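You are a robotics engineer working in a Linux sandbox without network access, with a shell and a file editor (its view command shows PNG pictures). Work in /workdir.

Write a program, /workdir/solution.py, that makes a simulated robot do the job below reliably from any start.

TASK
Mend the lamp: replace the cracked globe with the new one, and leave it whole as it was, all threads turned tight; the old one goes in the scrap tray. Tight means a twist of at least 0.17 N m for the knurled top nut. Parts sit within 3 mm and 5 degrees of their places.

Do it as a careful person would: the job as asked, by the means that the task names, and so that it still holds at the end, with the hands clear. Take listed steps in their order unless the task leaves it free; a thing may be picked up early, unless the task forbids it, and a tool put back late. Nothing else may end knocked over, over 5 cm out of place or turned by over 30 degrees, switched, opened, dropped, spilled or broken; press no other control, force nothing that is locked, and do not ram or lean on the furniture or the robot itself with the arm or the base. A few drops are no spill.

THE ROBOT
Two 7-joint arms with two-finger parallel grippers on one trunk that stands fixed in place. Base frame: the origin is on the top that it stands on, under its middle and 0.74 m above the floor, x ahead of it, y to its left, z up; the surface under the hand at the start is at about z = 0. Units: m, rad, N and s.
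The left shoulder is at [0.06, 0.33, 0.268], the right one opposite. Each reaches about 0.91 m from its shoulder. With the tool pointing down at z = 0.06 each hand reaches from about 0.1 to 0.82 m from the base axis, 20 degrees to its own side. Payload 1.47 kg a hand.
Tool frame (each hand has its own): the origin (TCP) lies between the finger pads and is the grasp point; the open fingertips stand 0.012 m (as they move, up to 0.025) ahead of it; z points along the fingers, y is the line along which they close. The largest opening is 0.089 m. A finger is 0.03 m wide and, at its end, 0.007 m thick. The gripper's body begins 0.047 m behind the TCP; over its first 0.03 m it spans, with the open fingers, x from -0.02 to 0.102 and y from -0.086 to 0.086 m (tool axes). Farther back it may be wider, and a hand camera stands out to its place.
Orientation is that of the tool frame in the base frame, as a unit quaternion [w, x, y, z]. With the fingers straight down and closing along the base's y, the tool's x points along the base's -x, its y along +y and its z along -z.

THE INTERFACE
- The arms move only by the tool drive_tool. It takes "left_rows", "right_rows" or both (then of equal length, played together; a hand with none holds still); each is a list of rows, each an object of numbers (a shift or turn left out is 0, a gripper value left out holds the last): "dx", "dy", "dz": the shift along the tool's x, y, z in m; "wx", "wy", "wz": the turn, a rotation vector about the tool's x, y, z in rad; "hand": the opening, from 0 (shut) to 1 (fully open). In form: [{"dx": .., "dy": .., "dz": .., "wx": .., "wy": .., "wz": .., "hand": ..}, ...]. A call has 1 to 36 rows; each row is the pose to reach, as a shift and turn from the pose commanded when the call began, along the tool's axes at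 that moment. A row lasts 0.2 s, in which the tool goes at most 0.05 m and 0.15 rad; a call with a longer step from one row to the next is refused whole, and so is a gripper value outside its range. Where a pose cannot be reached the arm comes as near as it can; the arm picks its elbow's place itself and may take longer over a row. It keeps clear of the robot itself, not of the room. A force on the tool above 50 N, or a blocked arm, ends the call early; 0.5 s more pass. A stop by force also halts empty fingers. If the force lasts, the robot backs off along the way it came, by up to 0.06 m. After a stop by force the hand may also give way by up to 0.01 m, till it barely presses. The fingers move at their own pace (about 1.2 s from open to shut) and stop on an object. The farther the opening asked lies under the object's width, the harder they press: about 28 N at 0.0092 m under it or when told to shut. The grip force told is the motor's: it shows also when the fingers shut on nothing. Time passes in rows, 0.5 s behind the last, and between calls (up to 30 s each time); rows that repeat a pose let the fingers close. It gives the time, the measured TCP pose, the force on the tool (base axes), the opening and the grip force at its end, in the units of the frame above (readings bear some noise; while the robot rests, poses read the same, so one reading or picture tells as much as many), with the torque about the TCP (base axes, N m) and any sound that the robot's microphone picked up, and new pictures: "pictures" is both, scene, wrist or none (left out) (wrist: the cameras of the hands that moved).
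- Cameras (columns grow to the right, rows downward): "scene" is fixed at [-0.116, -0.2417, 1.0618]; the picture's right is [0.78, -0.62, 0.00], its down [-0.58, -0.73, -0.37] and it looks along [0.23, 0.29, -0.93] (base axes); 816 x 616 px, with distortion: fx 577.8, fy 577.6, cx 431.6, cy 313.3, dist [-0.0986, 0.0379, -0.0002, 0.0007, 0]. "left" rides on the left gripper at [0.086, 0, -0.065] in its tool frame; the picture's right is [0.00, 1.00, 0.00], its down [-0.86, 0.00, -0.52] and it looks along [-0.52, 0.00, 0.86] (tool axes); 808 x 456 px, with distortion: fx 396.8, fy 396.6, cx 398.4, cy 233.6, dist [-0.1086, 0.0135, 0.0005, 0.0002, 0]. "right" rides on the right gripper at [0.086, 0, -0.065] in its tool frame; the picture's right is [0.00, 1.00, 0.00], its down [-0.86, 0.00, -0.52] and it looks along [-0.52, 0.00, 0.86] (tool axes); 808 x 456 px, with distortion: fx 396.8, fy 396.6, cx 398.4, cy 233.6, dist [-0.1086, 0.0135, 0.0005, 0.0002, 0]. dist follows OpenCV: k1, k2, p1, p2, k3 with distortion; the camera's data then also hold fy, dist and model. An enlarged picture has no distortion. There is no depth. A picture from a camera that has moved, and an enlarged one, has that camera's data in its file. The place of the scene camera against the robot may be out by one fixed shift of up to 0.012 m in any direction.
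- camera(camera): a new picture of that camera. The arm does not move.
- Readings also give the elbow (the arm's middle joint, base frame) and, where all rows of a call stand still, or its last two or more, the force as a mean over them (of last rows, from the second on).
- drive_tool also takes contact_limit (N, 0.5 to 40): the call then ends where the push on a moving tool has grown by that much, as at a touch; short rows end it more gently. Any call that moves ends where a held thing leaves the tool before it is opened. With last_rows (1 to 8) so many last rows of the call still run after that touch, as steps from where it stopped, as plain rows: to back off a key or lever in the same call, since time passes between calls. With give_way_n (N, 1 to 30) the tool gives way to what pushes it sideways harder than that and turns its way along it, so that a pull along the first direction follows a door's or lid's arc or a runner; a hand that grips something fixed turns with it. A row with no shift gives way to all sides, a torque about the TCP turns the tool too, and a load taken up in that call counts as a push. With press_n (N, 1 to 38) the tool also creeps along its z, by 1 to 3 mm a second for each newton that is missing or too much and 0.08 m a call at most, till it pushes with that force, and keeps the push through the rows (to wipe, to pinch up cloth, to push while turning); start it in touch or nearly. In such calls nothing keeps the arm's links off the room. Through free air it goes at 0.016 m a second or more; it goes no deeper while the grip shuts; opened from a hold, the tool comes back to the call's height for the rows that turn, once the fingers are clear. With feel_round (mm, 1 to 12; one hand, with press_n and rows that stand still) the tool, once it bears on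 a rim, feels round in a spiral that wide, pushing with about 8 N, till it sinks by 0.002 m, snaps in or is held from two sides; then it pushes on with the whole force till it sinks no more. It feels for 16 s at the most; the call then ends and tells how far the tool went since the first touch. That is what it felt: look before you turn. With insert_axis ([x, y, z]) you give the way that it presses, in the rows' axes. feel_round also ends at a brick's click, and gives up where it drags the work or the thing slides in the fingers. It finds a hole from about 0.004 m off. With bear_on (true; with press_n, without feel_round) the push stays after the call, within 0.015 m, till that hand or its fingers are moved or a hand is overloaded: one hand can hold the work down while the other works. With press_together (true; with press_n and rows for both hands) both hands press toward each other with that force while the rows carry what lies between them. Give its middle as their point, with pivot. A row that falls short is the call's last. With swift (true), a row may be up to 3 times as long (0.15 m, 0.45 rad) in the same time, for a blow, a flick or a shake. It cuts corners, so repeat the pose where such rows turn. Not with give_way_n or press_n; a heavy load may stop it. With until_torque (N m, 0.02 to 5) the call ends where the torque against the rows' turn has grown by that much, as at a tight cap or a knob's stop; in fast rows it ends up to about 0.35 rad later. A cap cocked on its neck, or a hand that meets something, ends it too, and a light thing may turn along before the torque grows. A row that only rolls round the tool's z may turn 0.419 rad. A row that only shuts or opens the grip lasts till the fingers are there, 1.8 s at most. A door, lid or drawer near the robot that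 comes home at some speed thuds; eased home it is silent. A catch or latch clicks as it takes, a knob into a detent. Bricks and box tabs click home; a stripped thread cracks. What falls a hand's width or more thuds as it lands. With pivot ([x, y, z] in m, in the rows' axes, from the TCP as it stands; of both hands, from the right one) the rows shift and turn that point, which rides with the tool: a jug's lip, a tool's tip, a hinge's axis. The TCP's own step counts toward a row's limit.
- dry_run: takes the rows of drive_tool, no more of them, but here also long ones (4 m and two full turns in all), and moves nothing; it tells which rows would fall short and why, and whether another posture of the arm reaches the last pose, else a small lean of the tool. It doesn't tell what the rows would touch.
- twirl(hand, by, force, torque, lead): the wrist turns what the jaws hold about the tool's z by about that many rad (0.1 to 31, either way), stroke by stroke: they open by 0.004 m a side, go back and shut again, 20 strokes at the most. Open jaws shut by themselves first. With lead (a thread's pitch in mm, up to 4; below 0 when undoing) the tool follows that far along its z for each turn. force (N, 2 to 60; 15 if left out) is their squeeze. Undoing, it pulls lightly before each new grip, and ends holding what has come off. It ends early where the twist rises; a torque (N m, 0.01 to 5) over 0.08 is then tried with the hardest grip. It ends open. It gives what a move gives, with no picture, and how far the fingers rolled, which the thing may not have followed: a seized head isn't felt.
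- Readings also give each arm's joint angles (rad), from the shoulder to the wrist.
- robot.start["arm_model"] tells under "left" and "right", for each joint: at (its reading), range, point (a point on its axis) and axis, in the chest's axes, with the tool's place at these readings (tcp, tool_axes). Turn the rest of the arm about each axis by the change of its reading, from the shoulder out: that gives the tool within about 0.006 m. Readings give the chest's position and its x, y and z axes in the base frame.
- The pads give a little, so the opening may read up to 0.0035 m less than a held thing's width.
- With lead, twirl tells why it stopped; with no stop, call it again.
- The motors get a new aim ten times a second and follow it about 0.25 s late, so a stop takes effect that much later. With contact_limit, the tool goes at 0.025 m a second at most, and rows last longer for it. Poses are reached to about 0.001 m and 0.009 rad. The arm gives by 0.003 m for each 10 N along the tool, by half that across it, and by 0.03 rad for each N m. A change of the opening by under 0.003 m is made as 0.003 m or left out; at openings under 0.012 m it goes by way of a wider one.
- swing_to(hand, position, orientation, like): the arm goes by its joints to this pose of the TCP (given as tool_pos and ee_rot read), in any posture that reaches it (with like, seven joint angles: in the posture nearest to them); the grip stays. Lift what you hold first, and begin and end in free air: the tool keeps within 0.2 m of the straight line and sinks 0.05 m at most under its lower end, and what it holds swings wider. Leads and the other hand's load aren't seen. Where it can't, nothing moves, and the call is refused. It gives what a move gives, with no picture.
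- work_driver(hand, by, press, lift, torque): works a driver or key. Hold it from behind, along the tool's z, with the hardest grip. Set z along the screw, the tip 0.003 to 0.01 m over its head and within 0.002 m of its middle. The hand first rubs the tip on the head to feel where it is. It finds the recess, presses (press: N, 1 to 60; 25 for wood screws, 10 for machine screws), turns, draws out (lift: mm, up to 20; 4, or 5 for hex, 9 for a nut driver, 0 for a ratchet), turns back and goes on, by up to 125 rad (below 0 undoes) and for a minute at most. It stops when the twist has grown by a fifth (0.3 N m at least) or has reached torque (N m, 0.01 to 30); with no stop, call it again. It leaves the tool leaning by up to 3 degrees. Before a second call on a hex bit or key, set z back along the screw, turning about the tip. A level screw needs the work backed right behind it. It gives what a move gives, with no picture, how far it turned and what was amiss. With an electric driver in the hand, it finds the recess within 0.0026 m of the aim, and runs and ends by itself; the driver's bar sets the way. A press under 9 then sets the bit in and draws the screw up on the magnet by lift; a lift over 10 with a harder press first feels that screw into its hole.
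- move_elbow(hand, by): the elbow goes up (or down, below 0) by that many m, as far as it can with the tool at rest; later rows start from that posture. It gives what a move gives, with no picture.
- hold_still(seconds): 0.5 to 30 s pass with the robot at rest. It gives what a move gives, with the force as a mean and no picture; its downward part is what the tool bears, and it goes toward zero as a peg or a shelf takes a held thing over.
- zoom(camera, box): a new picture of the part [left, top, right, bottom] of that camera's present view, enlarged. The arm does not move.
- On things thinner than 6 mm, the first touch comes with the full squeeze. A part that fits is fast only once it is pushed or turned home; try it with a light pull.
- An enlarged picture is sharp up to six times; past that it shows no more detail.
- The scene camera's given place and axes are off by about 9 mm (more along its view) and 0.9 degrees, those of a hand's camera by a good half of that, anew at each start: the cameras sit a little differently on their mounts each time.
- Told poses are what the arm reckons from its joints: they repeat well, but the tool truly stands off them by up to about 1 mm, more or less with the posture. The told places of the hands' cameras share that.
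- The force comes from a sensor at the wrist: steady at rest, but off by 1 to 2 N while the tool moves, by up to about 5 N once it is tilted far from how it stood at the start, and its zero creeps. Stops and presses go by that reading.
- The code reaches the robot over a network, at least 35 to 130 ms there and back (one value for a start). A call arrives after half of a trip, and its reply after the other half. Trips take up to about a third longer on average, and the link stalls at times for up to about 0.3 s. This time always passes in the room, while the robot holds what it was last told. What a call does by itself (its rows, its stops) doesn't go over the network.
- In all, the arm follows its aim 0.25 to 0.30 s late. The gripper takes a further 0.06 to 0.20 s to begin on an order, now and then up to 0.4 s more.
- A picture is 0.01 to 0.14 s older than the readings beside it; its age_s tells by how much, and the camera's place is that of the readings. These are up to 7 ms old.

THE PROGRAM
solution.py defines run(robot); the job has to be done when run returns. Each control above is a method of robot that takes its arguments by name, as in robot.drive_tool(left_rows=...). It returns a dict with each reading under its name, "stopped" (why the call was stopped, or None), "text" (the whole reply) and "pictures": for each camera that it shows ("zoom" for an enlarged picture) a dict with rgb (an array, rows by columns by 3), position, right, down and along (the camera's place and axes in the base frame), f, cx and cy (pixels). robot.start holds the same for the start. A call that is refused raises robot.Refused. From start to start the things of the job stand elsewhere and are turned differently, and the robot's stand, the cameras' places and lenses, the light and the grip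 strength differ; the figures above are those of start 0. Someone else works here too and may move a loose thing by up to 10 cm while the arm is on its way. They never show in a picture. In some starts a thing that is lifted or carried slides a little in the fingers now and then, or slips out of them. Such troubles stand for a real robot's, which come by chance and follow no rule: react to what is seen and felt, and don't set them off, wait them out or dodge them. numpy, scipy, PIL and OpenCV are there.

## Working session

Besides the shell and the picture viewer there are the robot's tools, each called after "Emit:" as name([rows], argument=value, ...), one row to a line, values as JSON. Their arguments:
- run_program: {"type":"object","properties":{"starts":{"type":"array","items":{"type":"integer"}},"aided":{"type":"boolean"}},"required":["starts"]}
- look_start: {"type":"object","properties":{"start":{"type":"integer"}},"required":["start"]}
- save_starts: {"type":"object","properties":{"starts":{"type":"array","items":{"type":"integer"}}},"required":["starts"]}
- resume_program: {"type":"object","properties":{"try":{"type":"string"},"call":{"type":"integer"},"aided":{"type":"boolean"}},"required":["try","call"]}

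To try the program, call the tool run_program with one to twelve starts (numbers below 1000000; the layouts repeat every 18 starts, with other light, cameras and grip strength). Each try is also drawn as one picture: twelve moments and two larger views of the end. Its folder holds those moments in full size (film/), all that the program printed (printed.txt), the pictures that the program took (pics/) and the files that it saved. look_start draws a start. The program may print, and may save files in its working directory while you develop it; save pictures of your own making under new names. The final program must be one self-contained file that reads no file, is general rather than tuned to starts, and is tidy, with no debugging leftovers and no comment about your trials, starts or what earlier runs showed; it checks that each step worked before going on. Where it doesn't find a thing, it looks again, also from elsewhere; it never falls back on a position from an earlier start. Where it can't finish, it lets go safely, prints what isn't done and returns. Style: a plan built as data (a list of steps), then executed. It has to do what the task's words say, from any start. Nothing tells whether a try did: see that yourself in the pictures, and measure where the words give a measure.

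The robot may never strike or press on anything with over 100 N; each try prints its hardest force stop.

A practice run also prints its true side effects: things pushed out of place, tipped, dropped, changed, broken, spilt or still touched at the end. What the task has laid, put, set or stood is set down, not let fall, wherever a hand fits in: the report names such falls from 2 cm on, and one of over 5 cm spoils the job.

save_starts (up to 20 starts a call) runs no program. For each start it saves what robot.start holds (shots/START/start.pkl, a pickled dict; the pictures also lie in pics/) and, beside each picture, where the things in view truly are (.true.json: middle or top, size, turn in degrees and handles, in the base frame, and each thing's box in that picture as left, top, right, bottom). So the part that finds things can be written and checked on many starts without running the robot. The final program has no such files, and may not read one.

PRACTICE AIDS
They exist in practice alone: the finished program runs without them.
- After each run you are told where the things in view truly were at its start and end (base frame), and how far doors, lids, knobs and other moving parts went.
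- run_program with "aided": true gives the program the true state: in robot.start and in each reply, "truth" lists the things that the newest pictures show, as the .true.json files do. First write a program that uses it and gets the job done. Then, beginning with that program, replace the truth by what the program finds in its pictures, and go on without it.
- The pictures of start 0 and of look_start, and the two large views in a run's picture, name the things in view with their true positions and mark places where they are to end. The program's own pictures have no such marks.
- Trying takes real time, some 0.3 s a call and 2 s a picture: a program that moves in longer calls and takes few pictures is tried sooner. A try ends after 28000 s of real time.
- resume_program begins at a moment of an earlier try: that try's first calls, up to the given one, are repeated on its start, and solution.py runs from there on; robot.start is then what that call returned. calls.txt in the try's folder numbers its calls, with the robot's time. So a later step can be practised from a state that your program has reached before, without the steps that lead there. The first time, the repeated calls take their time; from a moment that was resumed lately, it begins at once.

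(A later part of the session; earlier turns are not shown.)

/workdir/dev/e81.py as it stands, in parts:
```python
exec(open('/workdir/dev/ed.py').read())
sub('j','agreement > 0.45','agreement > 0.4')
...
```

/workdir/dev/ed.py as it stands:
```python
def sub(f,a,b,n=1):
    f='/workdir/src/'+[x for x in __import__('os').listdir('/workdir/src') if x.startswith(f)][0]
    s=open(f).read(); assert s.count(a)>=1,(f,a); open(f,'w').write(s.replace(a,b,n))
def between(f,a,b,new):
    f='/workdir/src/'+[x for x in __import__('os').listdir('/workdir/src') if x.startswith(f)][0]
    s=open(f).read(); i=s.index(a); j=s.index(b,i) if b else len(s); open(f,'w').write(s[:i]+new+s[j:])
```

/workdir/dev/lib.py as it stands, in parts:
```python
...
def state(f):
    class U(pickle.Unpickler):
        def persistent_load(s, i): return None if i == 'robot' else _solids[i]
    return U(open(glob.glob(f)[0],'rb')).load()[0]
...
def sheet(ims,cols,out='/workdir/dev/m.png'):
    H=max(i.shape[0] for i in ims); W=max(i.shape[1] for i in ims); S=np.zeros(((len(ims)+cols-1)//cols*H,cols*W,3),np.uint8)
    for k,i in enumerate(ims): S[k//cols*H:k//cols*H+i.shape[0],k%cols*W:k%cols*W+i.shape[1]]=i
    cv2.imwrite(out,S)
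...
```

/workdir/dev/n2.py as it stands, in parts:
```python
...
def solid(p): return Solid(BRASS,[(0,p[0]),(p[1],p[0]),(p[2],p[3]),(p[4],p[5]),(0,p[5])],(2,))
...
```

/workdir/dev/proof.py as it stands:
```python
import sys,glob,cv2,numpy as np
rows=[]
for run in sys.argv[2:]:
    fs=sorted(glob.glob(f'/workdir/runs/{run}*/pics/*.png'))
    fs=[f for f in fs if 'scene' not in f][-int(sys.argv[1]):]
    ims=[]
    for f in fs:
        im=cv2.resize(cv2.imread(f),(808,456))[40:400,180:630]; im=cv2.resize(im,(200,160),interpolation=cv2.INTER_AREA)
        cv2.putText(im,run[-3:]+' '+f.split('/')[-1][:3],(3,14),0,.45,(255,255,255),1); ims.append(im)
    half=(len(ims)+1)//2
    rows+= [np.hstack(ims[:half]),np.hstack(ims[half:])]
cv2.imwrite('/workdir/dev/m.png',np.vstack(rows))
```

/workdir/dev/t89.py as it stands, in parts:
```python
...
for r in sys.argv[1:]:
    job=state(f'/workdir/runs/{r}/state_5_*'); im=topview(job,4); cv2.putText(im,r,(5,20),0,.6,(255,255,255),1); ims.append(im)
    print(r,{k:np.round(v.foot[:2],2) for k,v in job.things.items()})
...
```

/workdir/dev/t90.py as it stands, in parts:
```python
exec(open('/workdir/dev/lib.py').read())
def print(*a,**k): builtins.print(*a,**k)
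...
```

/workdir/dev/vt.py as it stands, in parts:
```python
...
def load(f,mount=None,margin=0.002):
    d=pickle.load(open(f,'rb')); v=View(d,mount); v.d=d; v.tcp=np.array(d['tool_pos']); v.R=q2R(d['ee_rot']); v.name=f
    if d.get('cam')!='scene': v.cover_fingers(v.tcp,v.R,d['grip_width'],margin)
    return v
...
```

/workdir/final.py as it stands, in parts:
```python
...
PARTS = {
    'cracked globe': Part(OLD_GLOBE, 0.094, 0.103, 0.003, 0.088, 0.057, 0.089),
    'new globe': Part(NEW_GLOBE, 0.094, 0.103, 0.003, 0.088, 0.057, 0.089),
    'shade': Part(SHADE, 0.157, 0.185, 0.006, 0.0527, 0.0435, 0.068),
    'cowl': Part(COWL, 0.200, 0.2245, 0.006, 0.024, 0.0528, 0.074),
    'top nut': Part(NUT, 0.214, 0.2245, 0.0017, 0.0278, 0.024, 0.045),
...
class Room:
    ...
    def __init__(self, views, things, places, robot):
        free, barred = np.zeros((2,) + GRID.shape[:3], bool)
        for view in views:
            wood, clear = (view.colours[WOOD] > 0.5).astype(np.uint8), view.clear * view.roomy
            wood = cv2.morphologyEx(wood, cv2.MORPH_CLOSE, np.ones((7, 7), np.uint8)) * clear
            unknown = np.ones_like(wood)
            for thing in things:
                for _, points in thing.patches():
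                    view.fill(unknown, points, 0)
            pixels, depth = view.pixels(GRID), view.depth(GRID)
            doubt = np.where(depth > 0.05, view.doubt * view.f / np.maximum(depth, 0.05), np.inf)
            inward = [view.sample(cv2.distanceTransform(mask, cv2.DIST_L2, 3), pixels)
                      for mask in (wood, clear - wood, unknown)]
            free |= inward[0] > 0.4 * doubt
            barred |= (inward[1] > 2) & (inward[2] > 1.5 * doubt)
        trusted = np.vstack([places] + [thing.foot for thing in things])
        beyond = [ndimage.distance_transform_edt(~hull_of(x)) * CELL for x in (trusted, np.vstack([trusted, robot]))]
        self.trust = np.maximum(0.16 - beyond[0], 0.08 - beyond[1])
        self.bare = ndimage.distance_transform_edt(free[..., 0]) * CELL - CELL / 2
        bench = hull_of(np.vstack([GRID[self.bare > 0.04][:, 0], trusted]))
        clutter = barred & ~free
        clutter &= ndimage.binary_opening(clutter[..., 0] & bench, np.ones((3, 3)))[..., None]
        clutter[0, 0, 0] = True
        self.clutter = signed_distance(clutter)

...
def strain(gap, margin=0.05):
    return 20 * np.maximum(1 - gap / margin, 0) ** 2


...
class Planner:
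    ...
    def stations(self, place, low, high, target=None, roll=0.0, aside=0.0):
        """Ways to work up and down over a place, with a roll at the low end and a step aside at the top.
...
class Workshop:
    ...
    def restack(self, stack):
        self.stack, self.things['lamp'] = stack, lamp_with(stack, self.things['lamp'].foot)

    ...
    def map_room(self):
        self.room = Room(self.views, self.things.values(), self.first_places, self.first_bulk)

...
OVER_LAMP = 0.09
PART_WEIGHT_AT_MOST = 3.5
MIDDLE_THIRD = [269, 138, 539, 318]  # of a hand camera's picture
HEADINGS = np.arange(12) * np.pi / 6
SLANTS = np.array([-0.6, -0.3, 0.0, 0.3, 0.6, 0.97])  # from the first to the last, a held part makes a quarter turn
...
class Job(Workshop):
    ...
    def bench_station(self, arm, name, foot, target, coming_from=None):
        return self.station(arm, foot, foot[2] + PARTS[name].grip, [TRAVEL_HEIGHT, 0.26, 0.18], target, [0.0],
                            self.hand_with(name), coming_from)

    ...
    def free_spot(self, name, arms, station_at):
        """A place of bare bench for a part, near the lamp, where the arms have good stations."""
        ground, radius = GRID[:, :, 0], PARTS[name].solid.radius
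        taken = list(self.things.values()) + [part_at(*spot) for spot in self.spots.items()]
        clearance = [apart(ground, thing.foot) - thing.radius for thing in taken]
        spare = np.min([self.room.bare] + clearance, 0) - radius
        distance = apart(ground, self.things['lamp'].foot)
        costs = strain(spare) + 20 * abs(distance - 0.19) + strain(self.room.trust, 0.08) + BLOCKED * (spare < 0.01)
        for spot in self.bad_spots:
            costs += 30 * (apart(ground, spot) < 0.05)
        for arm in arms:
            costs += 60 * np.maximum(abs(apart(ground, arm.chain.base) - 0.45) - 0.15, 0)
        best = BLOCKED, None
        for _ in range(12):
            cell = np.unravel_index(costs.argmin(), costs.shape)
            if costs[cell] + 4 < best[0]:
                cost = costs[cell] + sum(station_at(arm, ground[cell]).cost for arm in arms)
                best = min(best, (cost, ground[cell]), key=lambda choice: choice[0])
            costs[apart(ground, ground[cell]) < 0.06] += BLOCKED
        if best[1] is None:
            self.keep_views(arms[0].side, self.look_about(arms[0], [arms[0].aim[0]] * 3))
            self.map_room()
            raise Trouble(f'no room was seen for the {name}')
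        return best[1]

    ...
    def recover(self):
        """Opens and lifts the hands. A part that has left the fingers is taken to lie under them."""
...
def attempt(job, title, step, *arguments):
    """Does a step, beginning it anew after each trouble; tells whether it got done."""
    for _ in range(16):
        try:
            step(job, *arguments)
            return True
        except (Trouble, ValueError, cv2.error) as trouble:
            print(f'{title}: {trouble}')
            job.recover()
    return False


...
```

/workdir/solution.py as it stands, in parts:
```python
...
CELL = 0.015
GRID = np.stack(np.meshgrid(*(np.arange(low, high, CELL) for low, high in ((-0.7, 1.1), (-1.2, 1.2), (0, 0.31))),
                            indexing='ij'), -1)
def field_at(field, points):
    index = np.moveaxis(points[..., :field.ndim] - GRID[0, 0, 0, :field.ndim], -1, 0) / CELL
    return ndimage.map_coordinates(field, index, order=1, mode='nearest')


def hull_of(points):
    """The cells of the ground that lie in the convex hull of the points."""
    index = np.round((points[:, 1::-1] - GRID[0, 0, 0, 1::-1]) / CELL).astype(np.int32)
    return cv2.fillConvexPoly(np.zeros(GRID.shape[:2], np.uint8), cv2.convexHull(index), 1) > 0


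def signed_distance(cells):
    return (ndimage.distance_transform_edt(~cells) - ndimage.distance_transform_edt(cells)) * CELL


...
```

Emit:
run_program(starts=[408,409,410,411,412,413,414,415], aided=false)

```text
start 408: the program ran to its end; ended at 4008 s after 1595 calls; force stops 0; side effects: lamp cowl on the floor; picture: runs/059_start408/film.png
truly, at the start (base frame, m): new globe middle [0.187, 0.182, 0.04], turned 122.0 degrees; lamp shade middle [0.07, 0.15, 0.179], turned 90.0 degrees; vent cowl middle [0.07, 0.15, 0.207], turned 90.0 degrees; knurled top nut middle [0.07, 0.15, 0.224], turned 90.0 degrees; scrap tray top [0.157, -0.071, 0.004], turned 107.0 degrees; scrap tray middle [0.157, -0.071, 0.02], turned 107.0 degrees
truly, at the end (base frame, m): lamp shade middle [0.07, 0.15, 0.179], turned 80.0 degrees; knurled top nut middle [0.156, 0.075, 0.01], turned -73.0 degrees; cracked globe middle [0.156, -0.071, 0.044], turned 42.0 degrees; scrap tray top [0.157, -0.071, 0.004], turned 107.0 degrees; lamp tank middle [0.07, 0.149, 0.112], turned 91.0 degrees; scrap tray middle [0.157, -0.071, 0.02], turned 107.0 degrees; lamp leaflet middle [-0.196, 0.009, 0.133], turned 93.0 degrees
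find the lamp, the scrap tray and the new globe: the right camera is set
set the cowl aside: the cowl is not in the fingers
set the shade aside: the right arm refused a move: it found no way there; nothing moved
put the cracked globe in the scrap tray: the right arm refused a move: it found no way there; nothing moved
put the cracked globe in the scrap tray: the left arm could not make way
put the cowl back: the cowl is not in the fingers
put the cowl back: the left camera is set
put the cowl back: the cowl was not found
put the cowl back: the cowl is nowhere to be seen
put the cowl back: the right arm could not make way
put the cowl back: the cowl was not found
put the cowl back: the cowl is nowhere to be seen
put the cowl back: the left arm took another posture than planned
put the cowl back: the cowl is nowhere to be seen
put the cowl back: the right arm took another posture than planned
put the cowl back: the place is out of reach
put the cowl back: the cowl was not found
put the cowl back: the cowl was not found
put the cowl back: the left arm took another posture than planned
put the cowl back: the cowl is nowhere to be seen
put the cowl back: the cowl was not found
Not done: put the cowl back; start the top nut on its thread; run the top nut down; turn the top nut tight; take the hands clear and look the lamp over

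start 409: the program ran to its end; ended at 893 s after 482 calls; force stops 0; side effects: none; picture: runs/059_start409/film.png
truly, at the start (base frame, m): new globe middle [0.203, -0.129, 0.04], turned 165.0 degrees; lamp shade middle [0.22, -0.3, 0.179], turned 90.0 degrees; vent cowl middle [0.22, -0.3, 0.207], turned 90.0 degrees; knurled top nut middle [0.22, -0.3, 0.224], turned 90.0 degrees; cracked globe middle [0.22, -0.3, 0.134], turned 90.0 degrees; scrap tray top [0.195, -0.609, 0.004], turned 100.0 degrees; scrap tray middle [0.195, -0.609, 0.02], turned 100.0 degrees; lamp leaflet middle [-0.076, -0.629, 0.133], turned 92.0 degrees
truly, at the end (base frame, m): new globe middle [0.225, -0.297, 0.134], turned 171.0 degrees; lamp shade middle [0.225, -0.297, 0.178], turned -174.0 degrees; vent cowl middle [0.225, -0.297, 0.207], turned 28.0 degrees; knurled top nut middle [0.224, -0.296, 0.223], turned 110.0 degrees; cracked globe middle [0.195, -0.615, 0.044], turned 1.0 degrees; scrap tray top [0.195, -0.609, 0.004], turned 100.0 degrees; lamp tank middle [0.224, -0.296, 0.112], turned 83.0 degrees
find the lamp, the scrap tray and the new globe: the right camera is set
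put the cracked globe in the scrap tray: the cracked globe is not in the fingers
put the cowl back: the cowl is not in the fingers
The top nut took a twist of 0.31 N m.
The lamp is mended.

start 410: the program ran to its end; ended at 697 s after 422 calls; force stops 0; side effects: none; picture: runs/059_start410/film.png
truly, at the start (base frame, m): new globe middle [0.287, -0.064, 0.04], turned 159.0 degrees; lamp shade middle [0.438, -0.198, 0.179], turned 135.0 degrees; vent cowl middle [0.438, -0.198, 0.207], turned 135.0 degrees; knurled top nut middle [0.438, -0.198, 0.224], turned 135.0 degrees; cracked globe middle [0.438, -0.198, 0.134], turned 135.0 degrees; scrap tray top [0.646, -0.448, 0.004], turned 150.0 degrees; lamp leaflet middle [0.406, -0.637, 0.133], turned 130.0 degrees; lamp tank middle [0.438, -0.198, 0.112], turned 135.0 degrees
truly, at the end (base frame, m): new globe middle [0.437, -0.194, 0.134], turned 128.0 degrees; lamp shade middle [0.437, -0.194, 0.178], turned -153.0 degrees; vent cowl middle [0.438, -0.194, 0.207], turned 33.0 degrees; knurled top nut middle [0.437, -0.194, 0.223], turned 157.0 degrees; cracked globe middle [0.647, -0.444, 0.044], turned 95.0 degrees; scrap tray top [0.646, -0.448, 0.004], turned 150.0 degrees; lamp tank middle [0.437, -0.194, 0.112], turned 136.0 degrees
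find the lamp, the scrap tray and the new globe: the right camera is set
The top nut took a twist of 0.31 N m.
The lamp is mended.

start 411: the program ran to its end; ended at 978 s after 541 calls; force stops 0; side effects: none; picture: runs/059_start411/film.png
truly, at the start (base frame, m): new globe middle [0.263, 0.012, 0.04], turned 42.0 degrees; lamp shade middle [0.438, -0.198, 0.179], turned 135.0 degrees; vent cowl middle [0.438, -0.198, 0.207], turned 135.0 degrees; knurled top nut middle [0.438, -0.198, 0.224], turned 135.0 degrees; cracked globe middle [0.438, -0.198, 0.134], turned 135.0 degrees; scrap tray top [0.609, -0.369, 0.004], turned 149.0 degrees; lamp leaflet middle [0.397, -0.641, 0.133], turned 146.0 degrees; lamp tank middle [0.438, -0.198, 0.112], turned 135.0 degrees
truly, at the end (base frame, m): new globe middle [0.436, -0.198, 0.134], turned -111.0 degrees; lamp shade middle [0.436, -0.198, 0.178], turned 82.0 degrees; vent cowl middle [0.436, -0.198, 0.207], turned 56.0 degrees; knurled top nut middle [0.436, -0.199, 0.223], turned -72.0 degrees; cracked globe middle [0.607, -0.368, 0.044], turned 145.0 degrees; scrap tray top [0.609, -0.369, 0.004], turned 149.0 degrees; lamp tank middle [0.436, -0.199, 0.112], turned 134.0 degrees; scrap tray middle [0.609, -0.369, 0.02], turned 149.0 degrees
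find the lamp, the scrap tray and the new globe: the right camera is set
fit the new globe: the new globe is not in the fingers
start the top nut on its thread: the top nut is not in the fingers
The top nut took a twist of 0.33 N m.
The lamp is mended.

start 412: the program ran to its end; ended at 773 s after 439 calls; force stops 0; side effects: none; picture: runs/059_start412/film.png
truly, at the start (base frame, m): new globe middle [0.058, -0.205, 0.04], turned 71.0 degrees; lamp shade middle [0.13, -0.05, 0.179], turned -90.0 degrees; vent cowl middle [0.13, -0.05, 0.207], turned -90.0 degrees; knurled top nut middle [0.13, -0.05, 0.224], turned -90.0 degrees; scrap tray top [0.216, 0.253, 0.004], turned -111.0 degrees; lamp tank middle [0.13, -0.05, 0.112], turned -90.0 degrees
truly, at the end (base frame, m): new globe middle [0.13, -0.05, 0.134], turned 48.0 degrees; lamp shade middle [0.129, -0.05, 0.178], turned -103.0 degrees; vent cowl middle [0.13, -0.05, 0.207], turned -72.0 degrees; knurled top nut middle [0.13, -0.049, 0.223], turned 1.0 degrees; cracked globe middle [0.217, 0.252, 0.044], turned -81.0 degrees; scrap tray top [0.216, 0.253, 0.004], turned -111.0 degrees; lamp tank middle [0.13, -0.049, 0.112], turned -103.0 degrees
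find the lamp, the scrap tray and the new globe: the left camera is set
put the cracked globe in the scrap tray: the right camera is set
put the cracked globe in the scrap tray: the left arm took another posture than planned
fit the new globe: the left arm fell short
The top nut took a twist of 0.31 N m.
The lamp is mended.

start 413: the program ran to its end; ended at 722 s after 422 calls; force stops 0; side effects: none; picture: runs/059_start413/film.png
truly, at the start (base frame, m): new globe middle [0.205, -0.212, 0.04], turned 126.0 degrees; lamp shade middle [0.13, -0.05, 0.179], turned -90.0 degrees; vent cowl middle [0.13, -0.05, 0.207], turned -90.0 degrees; knurled top nut middle [0.13, -0.05, 0.224], turned -90.0 degrees; scrap tray top [0.244, 0.215, 0.004], turned -79.0 degrees; lamp leaflet middle [0.446, 0.115, 0.133], turned -93.0 degrees; scrap tray middle [0.244, 0.215, 0.02], turned -79.0 degrees
truly, at the end (base frame, m): lamp shade middle [0.13, -0.051, 0.178], turned -96.0 degrees; vent cowl middle [0.13, -0.05, 0.207], turned 138.0 degrees; knurled top nut middle [0.129, -0.05, 0.223], turned -98.0 degrees; cracked globe middle [0.244, 0.216, 0.044], turned -38.0 degrees; scrap tray top [0.244, 0.215, 0.004], turned -79.0 degrees; lamp tank middle [0.129, -0.05, 0.112], turned -92.0 degrees; lamp leaflet middle [0.446, 0.115, 0.133], turned -93.0 degrees; scrap tray middle [0.244, 0.215, 0.02], turned -79.0 degrees
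find the lamp, the scrap tray and the new globe: the left camera is set
The top nut took a twist of 0.31 N m.
The lamp is mended.

start 414: the program ran to its end; ended at 763 s after 433 calls; force stops 0; side effects: none; picture: runs/059_start414/film.png
truly, at the start (base frame, m): new globe middle [0.056, -0.193, 0.04], turned -172.0 degrees; lamp shade middle [0.13, -0.05, 0.179], turned -90.0 degrees; vent cowl middle [0.13, -0.05, 0.207], turned -90.0 degrees; knurled top nut middle [0.13, -0.05, 0.224], turned -90.0 degrees; scrap tray top [0.231, 0.236, 0.004], turned -117.0 degrees; lamp leaflet middle [0.466, 0.205, 0.133], turned -90.0 degrees
truly, at the end (base frame, m): lamp shade middle [0.13, -0.051, 0.178], turned -81.0 degrees; vent cowl middle [0.129, -0.051, 0.207], turned -18.0 degrees; knurled top nut middle [0.129, -0.05, 0.223], turned -163.0 degrees; cracked globe middle [0.233, 0.235, 0.044], turned -59.0 degrees; scrap tray top [0.231, 0.236, 0.004], turned -117.0 degrees; lamp tank middle [0.129, -0.05, 0.112], turned -92.0 degrees; scrap tray middle [0.231, 0.236, 0.02], turned -117.0 degrees
find the lamp, the scrap tray and the new globe: the left camera is set
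The top nut took a twist of 0.32 N m.
The lamp is mended.

start 415: the program ran to its end; ended at 732 s after 434 calls; force stops 0; side effects: none; picture: runs/059_start415/film.png
truly, at the start (base frame, m): new globe middle [0.28, -0.021, 0.04], turned 173.0 degrees; lamp shade middle [0.438, -0.198, 0.179], turned 135.0 degrees; vent cowl middle [0.438, -0.198, 0.207], turned 135.0 degrees; knurled top nut middle [0.438, -0.198, 0.224], turned 135.0 degrees; cracked globe middle [0.438, -0.198, 0.134], turned 135.0 degrees; scrap tray top [0.656, -0.302, 0.004], turned 162.0 degrees; lamp leaflet middle [0.44, -0.611, 0.133], turned 152.0 degrees
truly, at the end (base frame, m): new globe middle [0.441, -0.198, 0.134], turned 128.0 degrees; lamp shade middle [0.442, -0.198, 0.178], turned 141.0 degrees; vent cowl middle [0.442, -0.198, 0.207], turned 131.0 degrees; knurled top nut middle [0.441, -0.198, 0.223], turned 174.0 degrees; cracked globe middle [0.661, -0.3, 0.044], turned 80.0 degrees; scrap tray top [0.656, -0.302, 0.004], turned 162.0 degrees; lamp tank middle [0.441, -0.198, 0.112], turned 127.0 degrees; scrap tray middle [0.656, -0.302, 0.02], turned 162.0 degrees
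find the lamp, the scrap tray and the new globe: the right camera is set
put the shade back: the shade is not in the fingers
The top nut took a twist of 0.31 N m.
The lamp is mended.
```

View /workdir/runs/059_start408/film.png

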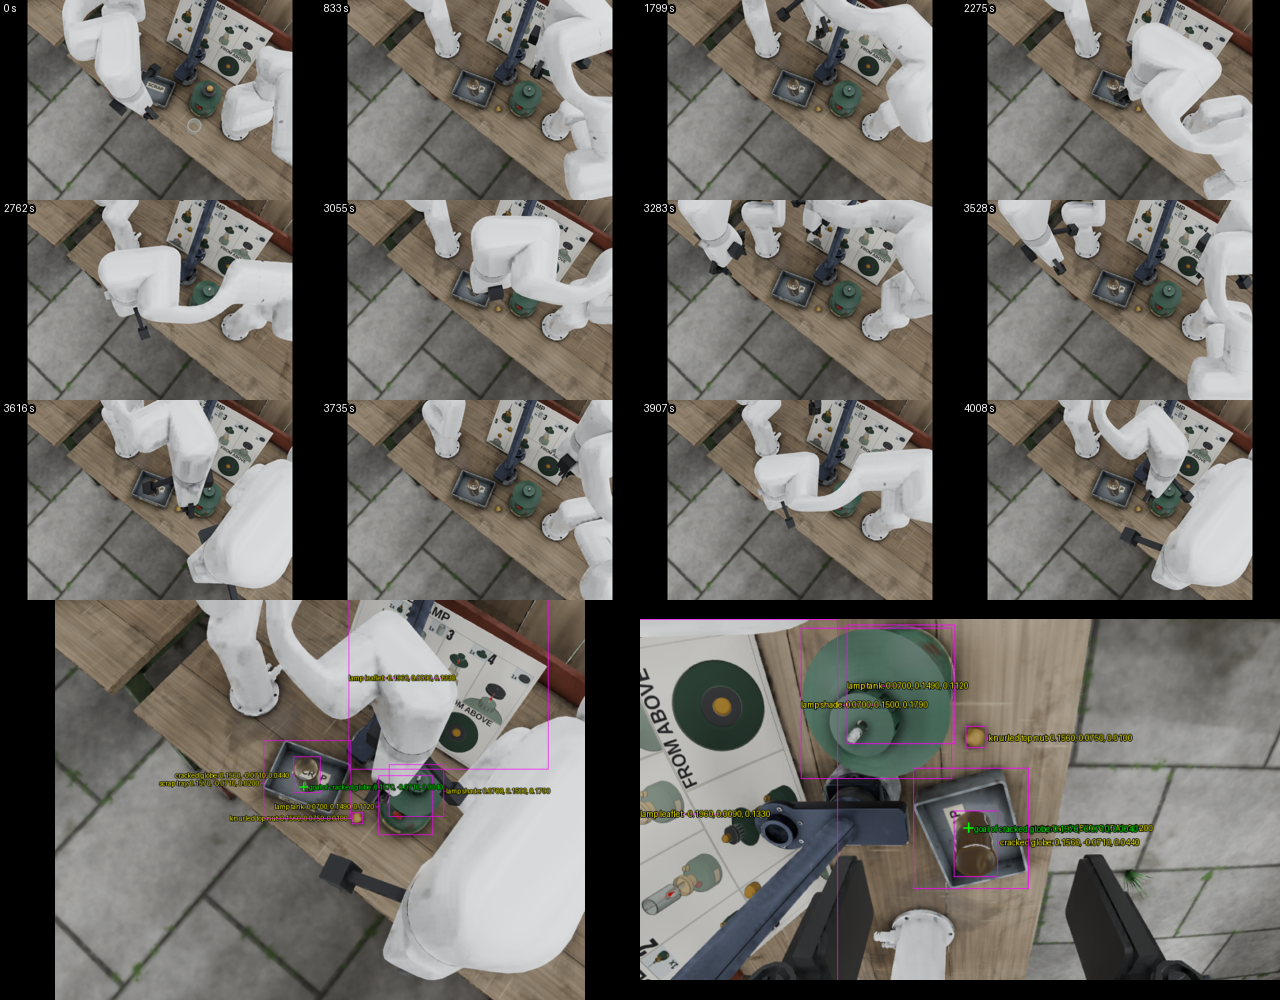

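```bash
cd /workdir; ls runs/059_start408/pics | grep png | head -90 | tr '\n' ' '; echo; sed -n 165,330p runs/059_start408/calls.txt | tr '\n' ';'; cat runs/059_start408/pics/$(ls runs/059_start408/pics | grep json | sed -n 30p)
```

```text
000_left.png 000_right.png 000_scene.png 009_right.png 012_right.png 014_right.png 015_scene.png 018_right.png 020_right.png 059_right.png 061_right.png 1000_left.png 1001_right.png 1003_left.png 1005_left.png 1012_scene.png 1013_left.png 1014_right.png 1016_left.png 1018_left.png 1020_scene.png 1021_left.png 1022_right.png 1024_left.png 1026_left.png 1028_scene.png 1029_left.png 1030_right.png 1032_left.png 1034_left.png 1035_scene.png 1036_left.png 1037_right.png 1039_zoom.png 1045_zoom.png 1051_zoom.png 1053_zoom.png 1055_zoom.png 1061_zoom.png 1063_zoom.png 1069_zoom.png 1074_zoom.png 1078_zoom.png 1083_zoom.png 1085_zoom.png 1089_zoom.png 1097_zoom.png 1099_zoom.png 1101_zoom.png 1107_zoom.png 1108_scene.png 1109_left.png 1110_right.png 1112_zoom.png 1114_zoom.png 1118_zoom.png 1119_scene.png 1120_left.png 1121_right.png 1122_scene.png 1123_left.png 1124_right.png 1126_zoom.png 1128_zoom.png 1132_zoom.png 1134_zoom.png 1140_zoom.png 1145_zoom.png 1148_zoom.png 1153_zoom.png 1157_zoom.png 1160_zoom.png 1163_zoom.png 1166_zoom.png 1168_zoom.png 1171_zoom.png 1175_zoom.png 1177_zoom.png 1179_zoom.png 1181_zoom.png 1183_zoom.png 1186_zoom.png 1191_zoom.png 1193_zoom.png 1197_zoom.png 1204_zoom.png 1207_zoom.png 1210_zoom.png 1214_zoom.png 1216_zoom.png 
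165 307.2 s camera;166 309.6 s drive_tool;167 311.7 s drive_tool;168 313.1 s drive_tool;169 314.9 s drive_tool;170 316.2 s drive_tool;171 318.8 s swing_to;172 318.9 s camera;173 321.7 s swing_to;174 321.8 s camera;175 323.2 s drive_tool;176 323.3 s camera;177 325.6 s drive_tool;178 327.5 s drive_tool;179 330.3 s drive_tool;180 331.5 s drive_tool;181 353.7 s swing_to;182 353.8 s camera;183 355.7 s drive_tool;184 359.7 s drive_tool;185 361.2 s drive_tool;186 362.6 s drive_tool;187 364.9 s drive_tool;188 367.9 s swing_to;189 368.3 s camera;190 369.7 s drive_tool;191 369.8 s camera;192 372.1 s drive_tool;193 374.0 s drive_tool;194 376.8 s drive_tool;195 378.2 s drive_tool;196 392.5 s swing_to;197 394.1 s swing_to;198 395.5 s swing_to;199 396.7 s swing_to;200 397.8 s swing_to;201 399.1 s drive_tool;202 409.0 s swing_to;203 410.3 s swing_to;204 410.4 s camera;205 411.9 s drive_tool;206 415.9 s drive_tool;207 417.6 s drive_tool;208 418.9 s drive_tool;209 421.0 s drive_tool;210 436.2 s swing_to;211 437.4 s swing_to;212 438.6 s swing_to;213 459.9 s swing_to;214 466.8 s swing_to;215 468.0 s swing_to;216 469.2 s swing_to;217 471.4 s swing_to;218 471.6 s camera;219 474.0 s drive_tool;220 474.1 s camera;221 476.3 s drive_tool;222 478.4 s drive_tool;223 481.2 s drive_tool;224 482.8 s drive_tool;225 486.6 s swing_to;226 486.7 s camera;227 489.3 s drive_tool;228 493.4 s drive_tool;229 495.0 s drive_tool;230 496.4 s drive_tool;231 498.5 s drive_tool;232 498.6 s camera;233 505.0 s swing_to;234 505.1 s camera;235 505.4 s camera;236 508.0 s drive_tool;237 508.1 s camera;238 510.2 s drive_tool;239 512.2 s drive_tool;240 514.2 s drive_tool;241 517.9 s swing_to;242 518.7 s drive_tool;243 518.8 s camera;244 520.6 s drive_tool;245 526.8 s drive_tool;246 529.4 s drive_tool;247 530.8 s drive_tool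;248 532.4 s drive_tool;249 541.1 s swing_to;250 544.1 s swing_to;251 546.0 s swing_to;252 547.3 s swing_to;253 548.8 s swing_to;254 548.9 s camera;255 550.7 s drive_tool;256 550.8 s camera;257 552.9 s drive_tool;258 554.8 s drive_tool;259 556.2 s drive_tool;260 563.2 s swing_to;261 564.6 s swing_to;262 566.0 s swing_to;263 567.9 s swing_to;264 569.6 s swing_to;265 571.4 s drive_tool;266 571.5 s camera;267 572.9 s drive_tool;268 575.7 s drive_tool;269 580.2 s drive_tool;270 581.4 s drive_tool;271 583.0 s drive_tool;272 588.7 s swing_to;273 590.8 s swing_to;274 593.0 s swing_to;275 593.1 s camera;276 595.4 s drive_tool;277 595.5 s camera;278 597.6 s drive_tool;279 599.5 s drive_tool;280 601.6 s drive_tool;281 603.4 s drive_tool;282 604.4 s drive_tool;283 606.1 s swing_to;284 607.4 s swing_to;285 607.4 s zoom;286 610.4 s swing_to;287 610.5 s zoom;288 613.9 s swing_to;289 616.3 s swing_to;290 616.4 s zoom;291 622.7 s swing_to;292 622.8 s zoom;293 627.0 s swing_to;294 627.1 s zoom;295 629.2 s swing_to;296 630.6 s swing_to;297 632.4 s swing_to;298 632.5 s zoom;299 637.9 s camera;300 638.1 s camera;301 638.3 s camera;302 641.6 s swing_to;303 641.6 s zoom;304 644.8 s swing_to;305 644.9 s zoom;306 648.0 s swing_to;307 648.1 s zoom;308 652.2 s swing_to;309 652.3 s zoom;310 654.1 s swing_to;311 654.2 s zoom;312 656.7 s swing_to;313 656.8 s zoom;314 660.3 s swing_to;315 660.4 s zoom;316 665.6 s swing_to;317 669.1 s swing_to;318 669.2 s camera;319 670.8 s drive_tool;320 670.9 s camera;321 672.2 s drive_tool;322 672.3 s camera;323 674.6 s swing_to;324 676.4 s swing_to;325 676.5 s zoom;326 678.3 s swing_to;327 680.0 s swing_to;328 681.2 s swing_to;329 682.4 s swing_to;330 685.3 s swing_to;{"position": [0.3612, -0.0585, 0.5162], "right": [0.6964, -0.7178, 0.0008], "down": [-0.6145, -0.5956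, 0.5173], "along": [-0.3709, -0.3607, -0.8558], "f": 396.8, "cx": 398.4, "cy": 233.6, "fy": 396.6, "dist": [-0.1086, 0.0135, 0.0005, 0.0002, 0], "model": "radial", "age_s": 0.025}
```

```bash
cd /workdir && python3 - <<'EOF'
import glob,cv2,numpy as np,json
fs=sorted(glob.glob('runs/059_start408/pics/*.png'),key=lambda f:int(f.split('/')[-1].split('_')[0]))
fs=[f for f in fs if 290<=int(f.split('/')[-1].split('_')[0])<=370][:16]
ims=[]
for f in fs:
    im=cv2.resize(cv2.imread(f),(480,271),interpolation=cv2.INTER_AREA); j=json.load(open(f[:-3]+'json')) if glob.glob(f[:-3]+'json') else {}
    cv2.putText(im,f.split('/')[-1][:-4]+' '+str(np.round(j.get('position',[0]),2)),(3,14),0,.5,(255,255,255),1); ims.append(im)
while len(ims)%4: ims.append(0*ims[0])
cv2.imwrite('dev/m.png',np.vstack([np.hstack(ims[i:i+4]) for i in range(0,len(ims),4)]))
EOF
python3 dev/proof.py 0 x 2>/dev/null; true
```

```text
(no output)
```

View /workdir/dev/m.png

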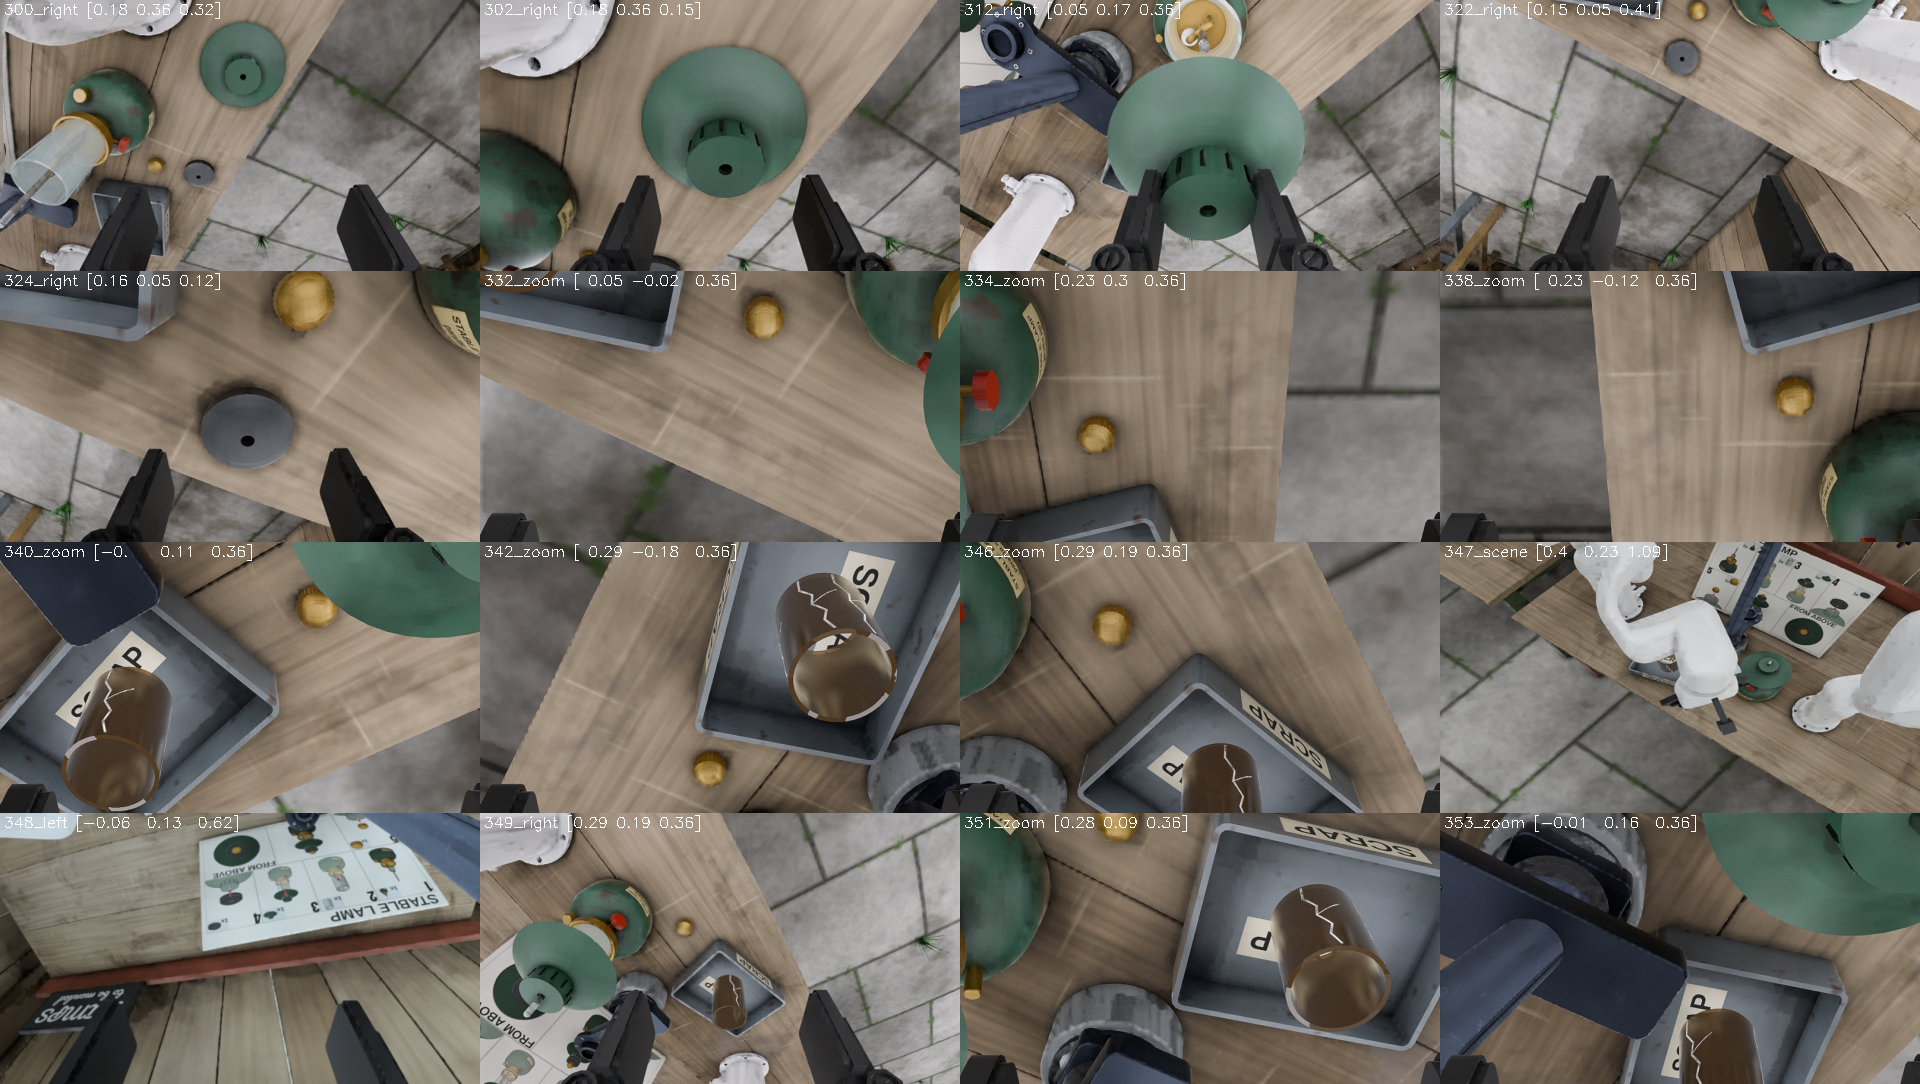

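```bash
cd /workdir && cp solution.py dev/solution_v10.py && cp -r src dev/src_v10 && ls -d runs/056* runs/057* runs/05[0-4]* | tr '\n' ' '; cat > dev/t91.py <<'EOF'
exec(open('/workdir/dev/lib.py').read())
def print(*a,**k): builtins.print(*a,**k)
ims=[]
for run in sorted(glob.glob('/workdir/runs/056*'))+['/workdir/runs/057_start289']:
    job=state(run+'/state_5_*'); room=job.room
    bench=hull_of(np.vstack([GRID[room.bare>0.04][:,0],[t.foot for t in job.things.values()]]))
    inland=signed_distance(~bench)
    print(run[-8:],int(run.split('start')[1])%18,*[f'{n}:{field_at(inland,job.things[n].foot[None])[0]:.2f}' for n in ('lamp','top nut','cowl','shade','new globe') if n in job.things])
    S=3; im=np.zeros(bench.shape+(3,),np.uint8); im[bench]=70; im[room.bare>0]=(40,90,130); im[abs(room.trust-.02)<.008]=(0,200,200)
    im=cv2.resize(im,None,fx=S,fy=S,interpolation=0)
    P=lambda p: tuple(int(x) for x in ((np.array(p)[:2]-GRID[0,0,0,:2])/CELL*S+S/2)[::-1])
    for b in job.things.values(): cv2.circle(im,P(b.foot),int(b.radius/CELL*S),(0,255,0),1)
    for b in ([.06,.33],[.06,-.33],[0,0]): cv2.circle(im,P(b),int(.057/CELL*S),(255,0,0),1)
    cv2.putText(im,run[-3:],(5,20),0,.7,(255,255,255),2); ims.append(im)
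sheet(ims,3)
EOF
cd dev && python3 t91.py
```

```text
runs/050_start102 runs/050_start103 runs/050_start86 runs/050_start88 runs/050_start90 runs/050_start91 runs/050_start95 runs/050_start99 runs/052_start100 runs/052_start103 runs/052_start106 runs/052_start107 runs/052_start113 runs/052_start117 runs/052_start120 runs/052_start121 runs/052_start138 runs/052_start139 runs/052_start92 runs/052_start93 runs/053_start50 runs/053_start51 runs/053_start52 runs/053_start53 runs/053_start54 runs/053_start81 runs/053_start85 runs/054_start52 runs/056_start275 runs/056_start279 runs/056_start282 runs/056_start283 runs/056_start286 runs/056_start288 runs/056_start290 runs/056_start300 runs/057_start289 runs/057_start291 runs/057_start292 runs/057_start296 runs/057_start298 runs/057_start301 runs/057_start304 start275 5 lamp:0.18 top nut:0.30 cowl:0.20 shade:0.09 new globe:0.04
start279 9 lamp:0.47 top nut:0.32 cowl:0.48 shade:0.68 new globe:0.57
start282 12 lamp:0.45 top nut:0.23 cowl:0.28 shade:0.36 new globe:0.34
start283 13 lamp:0.34 top nut:0.23 cowl:0.32 shade:0.24 new globe:0.39
start286 16 lamp:0.30 top nut:0.46 cowl:0.49 shade:0.42 new globe:0.26
start288 0 lamp:0.30 top nut:0.48 cowl:0.49 shade:0.39 new globe:0.29
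start290 2 lamp:0.27 top nut:0.34 cowl:0.16 shade:0.34 new globe:0.18
start300 12 lamp:0.40 top nut:0.09 cowl:0.28 shade:0.28 new globe:0.31
start289 1 lamp:0.18 top nut:0.27 cowl:0.04 shade:0.33 new globe:0.17
```

View /workdir/dev/m.png

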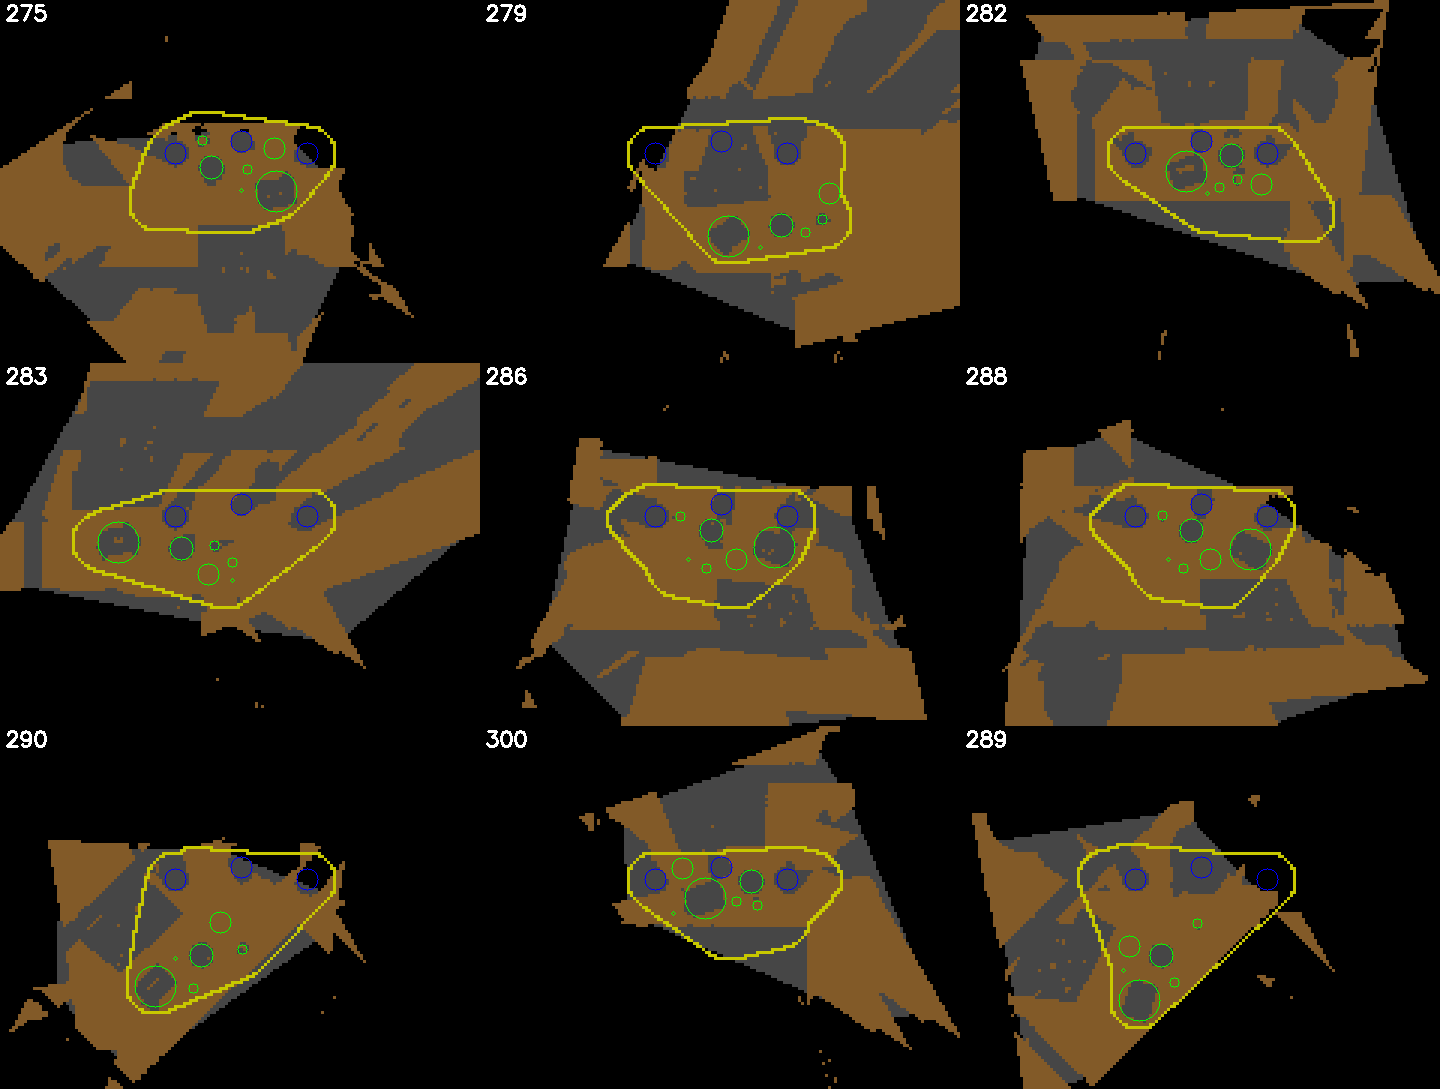

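```bash
cd /workdir && python3 - <<'EOF'
exec(open('dev/ed.py').read())
sub('f',"""        bench = hull_of(""","""        void = signed_distance(~free[..., 0]) < -0.1  # wider than any thing on the bench, so it may be a drop
        self.inland = signed_distance(void) - 0.1
        bench = hull_of(""")
sub('j',"""        \"\"\"A place of bare bench for a part, near the lamp, where the arms have good stations.\"\"\"""",
"""        \"\"\"A place of bare bench for a part, near the lamp and far from the edge, where the arms have good stations.\"\"\"""")
sub('j',"""        for spot in self.bad_spots:
            costs +=""","""        costs += strain(self.room.inland, 0.25)
        for spot in self.bad_spots:
            costs +=""")
sub('j',"""    for _ in range(16):
        try:
            step(job, *arguments)
            return True
        except (Trouble, ValueError, cv2.error) as trouble:
            print(f'{title}: {trouble}')
            job.recover()
    return False
""","""    deadline = job.readings['time'] + PATIENCE
    for _ in range(16):
        try:
            step(job, *arguments)
            return True
        except (Trouble, ValueError, cv2.error) as trouble:
            print(f'{title}: {trouble}')
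            job.recover()
        if job.readings['time'] > deadline:
            break
    return False
""")
sub('j',"""PART_WEIGHT_AT_MOST = 3.5
""","""PART_WEIGHT_AT_MOST = 3.5
PATIENCE = 1200  # the seconds after which a step that keeps failing is given up
""")
EOF
cat src/*.py > final.py; awk 'length>120' final.py; cat > dev/t92.py <<'EOF'
exec(open('/workdir/dev/lib.py').read())
def print(*a,**k): builtins.print(*a,**k)
from multiprocessing import Pool
def one(run):
    job=state(run+'/state_2_*'); job.map_room(); room=job.room; true=room.inland.copy(); out=run[-8:]+' L%d'%(int(run.split('start')[1])%18); res=[]
    for a in job.arms: a.idle_force=0
    arm=job.last_arm; job.restack(job.stack[:-1])
    for inland in (true*0+1,true):
        room.inland=inland; job.spots={}
        for name in job.stack[1:]+['top nut']:
            job.spots[name]=s=job.free_spot(name,[arm],lambda arm,spot: job.bench_station(arm,name,spot,'bench'))
            out+=f' {name[-4:]}:{field_at(true,s[None])[0]:.2f}/c{job.bench_station(arm,name,s,"bench").cost:.0f}'
        out+=' |'; res.append(dict(job.spots))
    S=5; im=np.zeros(true.shape+(3,),np.uint8); im[true>0]=70; im[room.bare>0]=(40,90,130)
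    im=cv2.resize(im,None,fx=S,fy=S,interpolation=0)
    P=lambda p: tuple(int(x) for x in ((np.array(p)[:2]-GRID[0,0,0,:2])/CELL*S+S/2)[::-1])
    for b in job.things.values(): cv2.circle(im,P(b.foot),int(b.radius/CELL*S),(0,255,0),1)
    for b in ([.06,.33],[.06,-.33],[0,0]): cv2.circle(im,P(b),int(.057/CELL*S),(255,0,0),1)
    for r,c in zip(res,((0,0,255),(255,255,255))):
        for n,s in r.items(): cv2.circle(im,P(s),int(PARTS[n].solid.radius/CELL*S)+(c[0]==0),c,1)
    im=im[30*S:100*S,30*S:130*S].copy(); cv2.putText(im,run[-3:],(5,20),0,.7,(255,255,255),2)
    return out,im
runs=sorted(glob.glob('/workdir/runs/056*'))+['/workdir/runs/057_start%d'%n for n in (289,291,296,301)]
with Pool(3) as p: r=p.map(one,runs,1)
for o,_ in r: print(o)
sheet([i for _,i in r],3)
EOF
cd dev && nproc && time OMP_NUM_THREADS=1 OPENBLAS_NUM_THREADS=1 python3 t92.py
```

```text
2
start275 L5 hade:0.11/c16 cowl:0.23/c15  nut:0.18/c16 | hade:0.23/c15 cowl:0.16/c15  nut:0.16/c15 |
start279 L9 hade:0.32/c18 cowl:0.13/c20  nut:0.37/c15 | hade:0.32/c18 cowl:0.31/c21  nut:0.37/c15 |
start282 L12 hade:0.08/c44 cowl:0.06/c18  nut:0.03/c16 | hade:0.08/c44 cowl:0.11/c11  nut:0.05/c11 |
start283 L13 hade:0.20/c3 cowl:0.32/c3  nut:0.23/c2 | hade:0.21/c3 cowl:0.34/c4  nut:0.25/c3 |
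start286 L16 hade:0.35/c8 cowl:0.38/c14  nut:0.41/c14 | hade:0.35/c8 cowl:0.38/c14  nut:0.41/c14 |
start288 L0 hade:0.10/c7 cowl:0.13/c14  nut:0.22/c14 | hade:0.22/c14 cowl:0.16/c8  nut:0.23/c15 |
start290 L2 hade:0.28/c13 cowl:0.13/c11  nut:0.30/c10 | hade:0.28/c13 cowl:0.18/c8  nut:0.30/c10 |
start300 L12 hade:0.11/c27 cowl:0.12/c18  nut:0.06/c26 | hade:0.11/c27 cowl:0.09/c18  nut:0.11/c19 |
start289 L1 hade:0.11/c8 cowl:0.08/c7  nut:0.14/c8 | hade:0.13/c9 cowl:0.15/c4  nut:0.16/c13 |
start291 L3 hade:0.10/c14 cowl:0.09/c17  nut:0.21/c16 | hade:0.11/c15 cowl:0.15/c18  nut:0.20/c18 |
start296 L8 hade:0.37/c4 cowl:0.08/c12  nut:0.32/c12 | hade:0.37/c4 cowl:0.28/c13  nut:0.29/c9 |
start301 L13 hade:0.11/c4 cowl:0.08/c9  nut:0.06/c13 | hade:0.11/c4 cowl:0.18/c14  nut:0.15/c14 |
real	7m7.593s
user	13m36.116s
sys	0m12.330s
```

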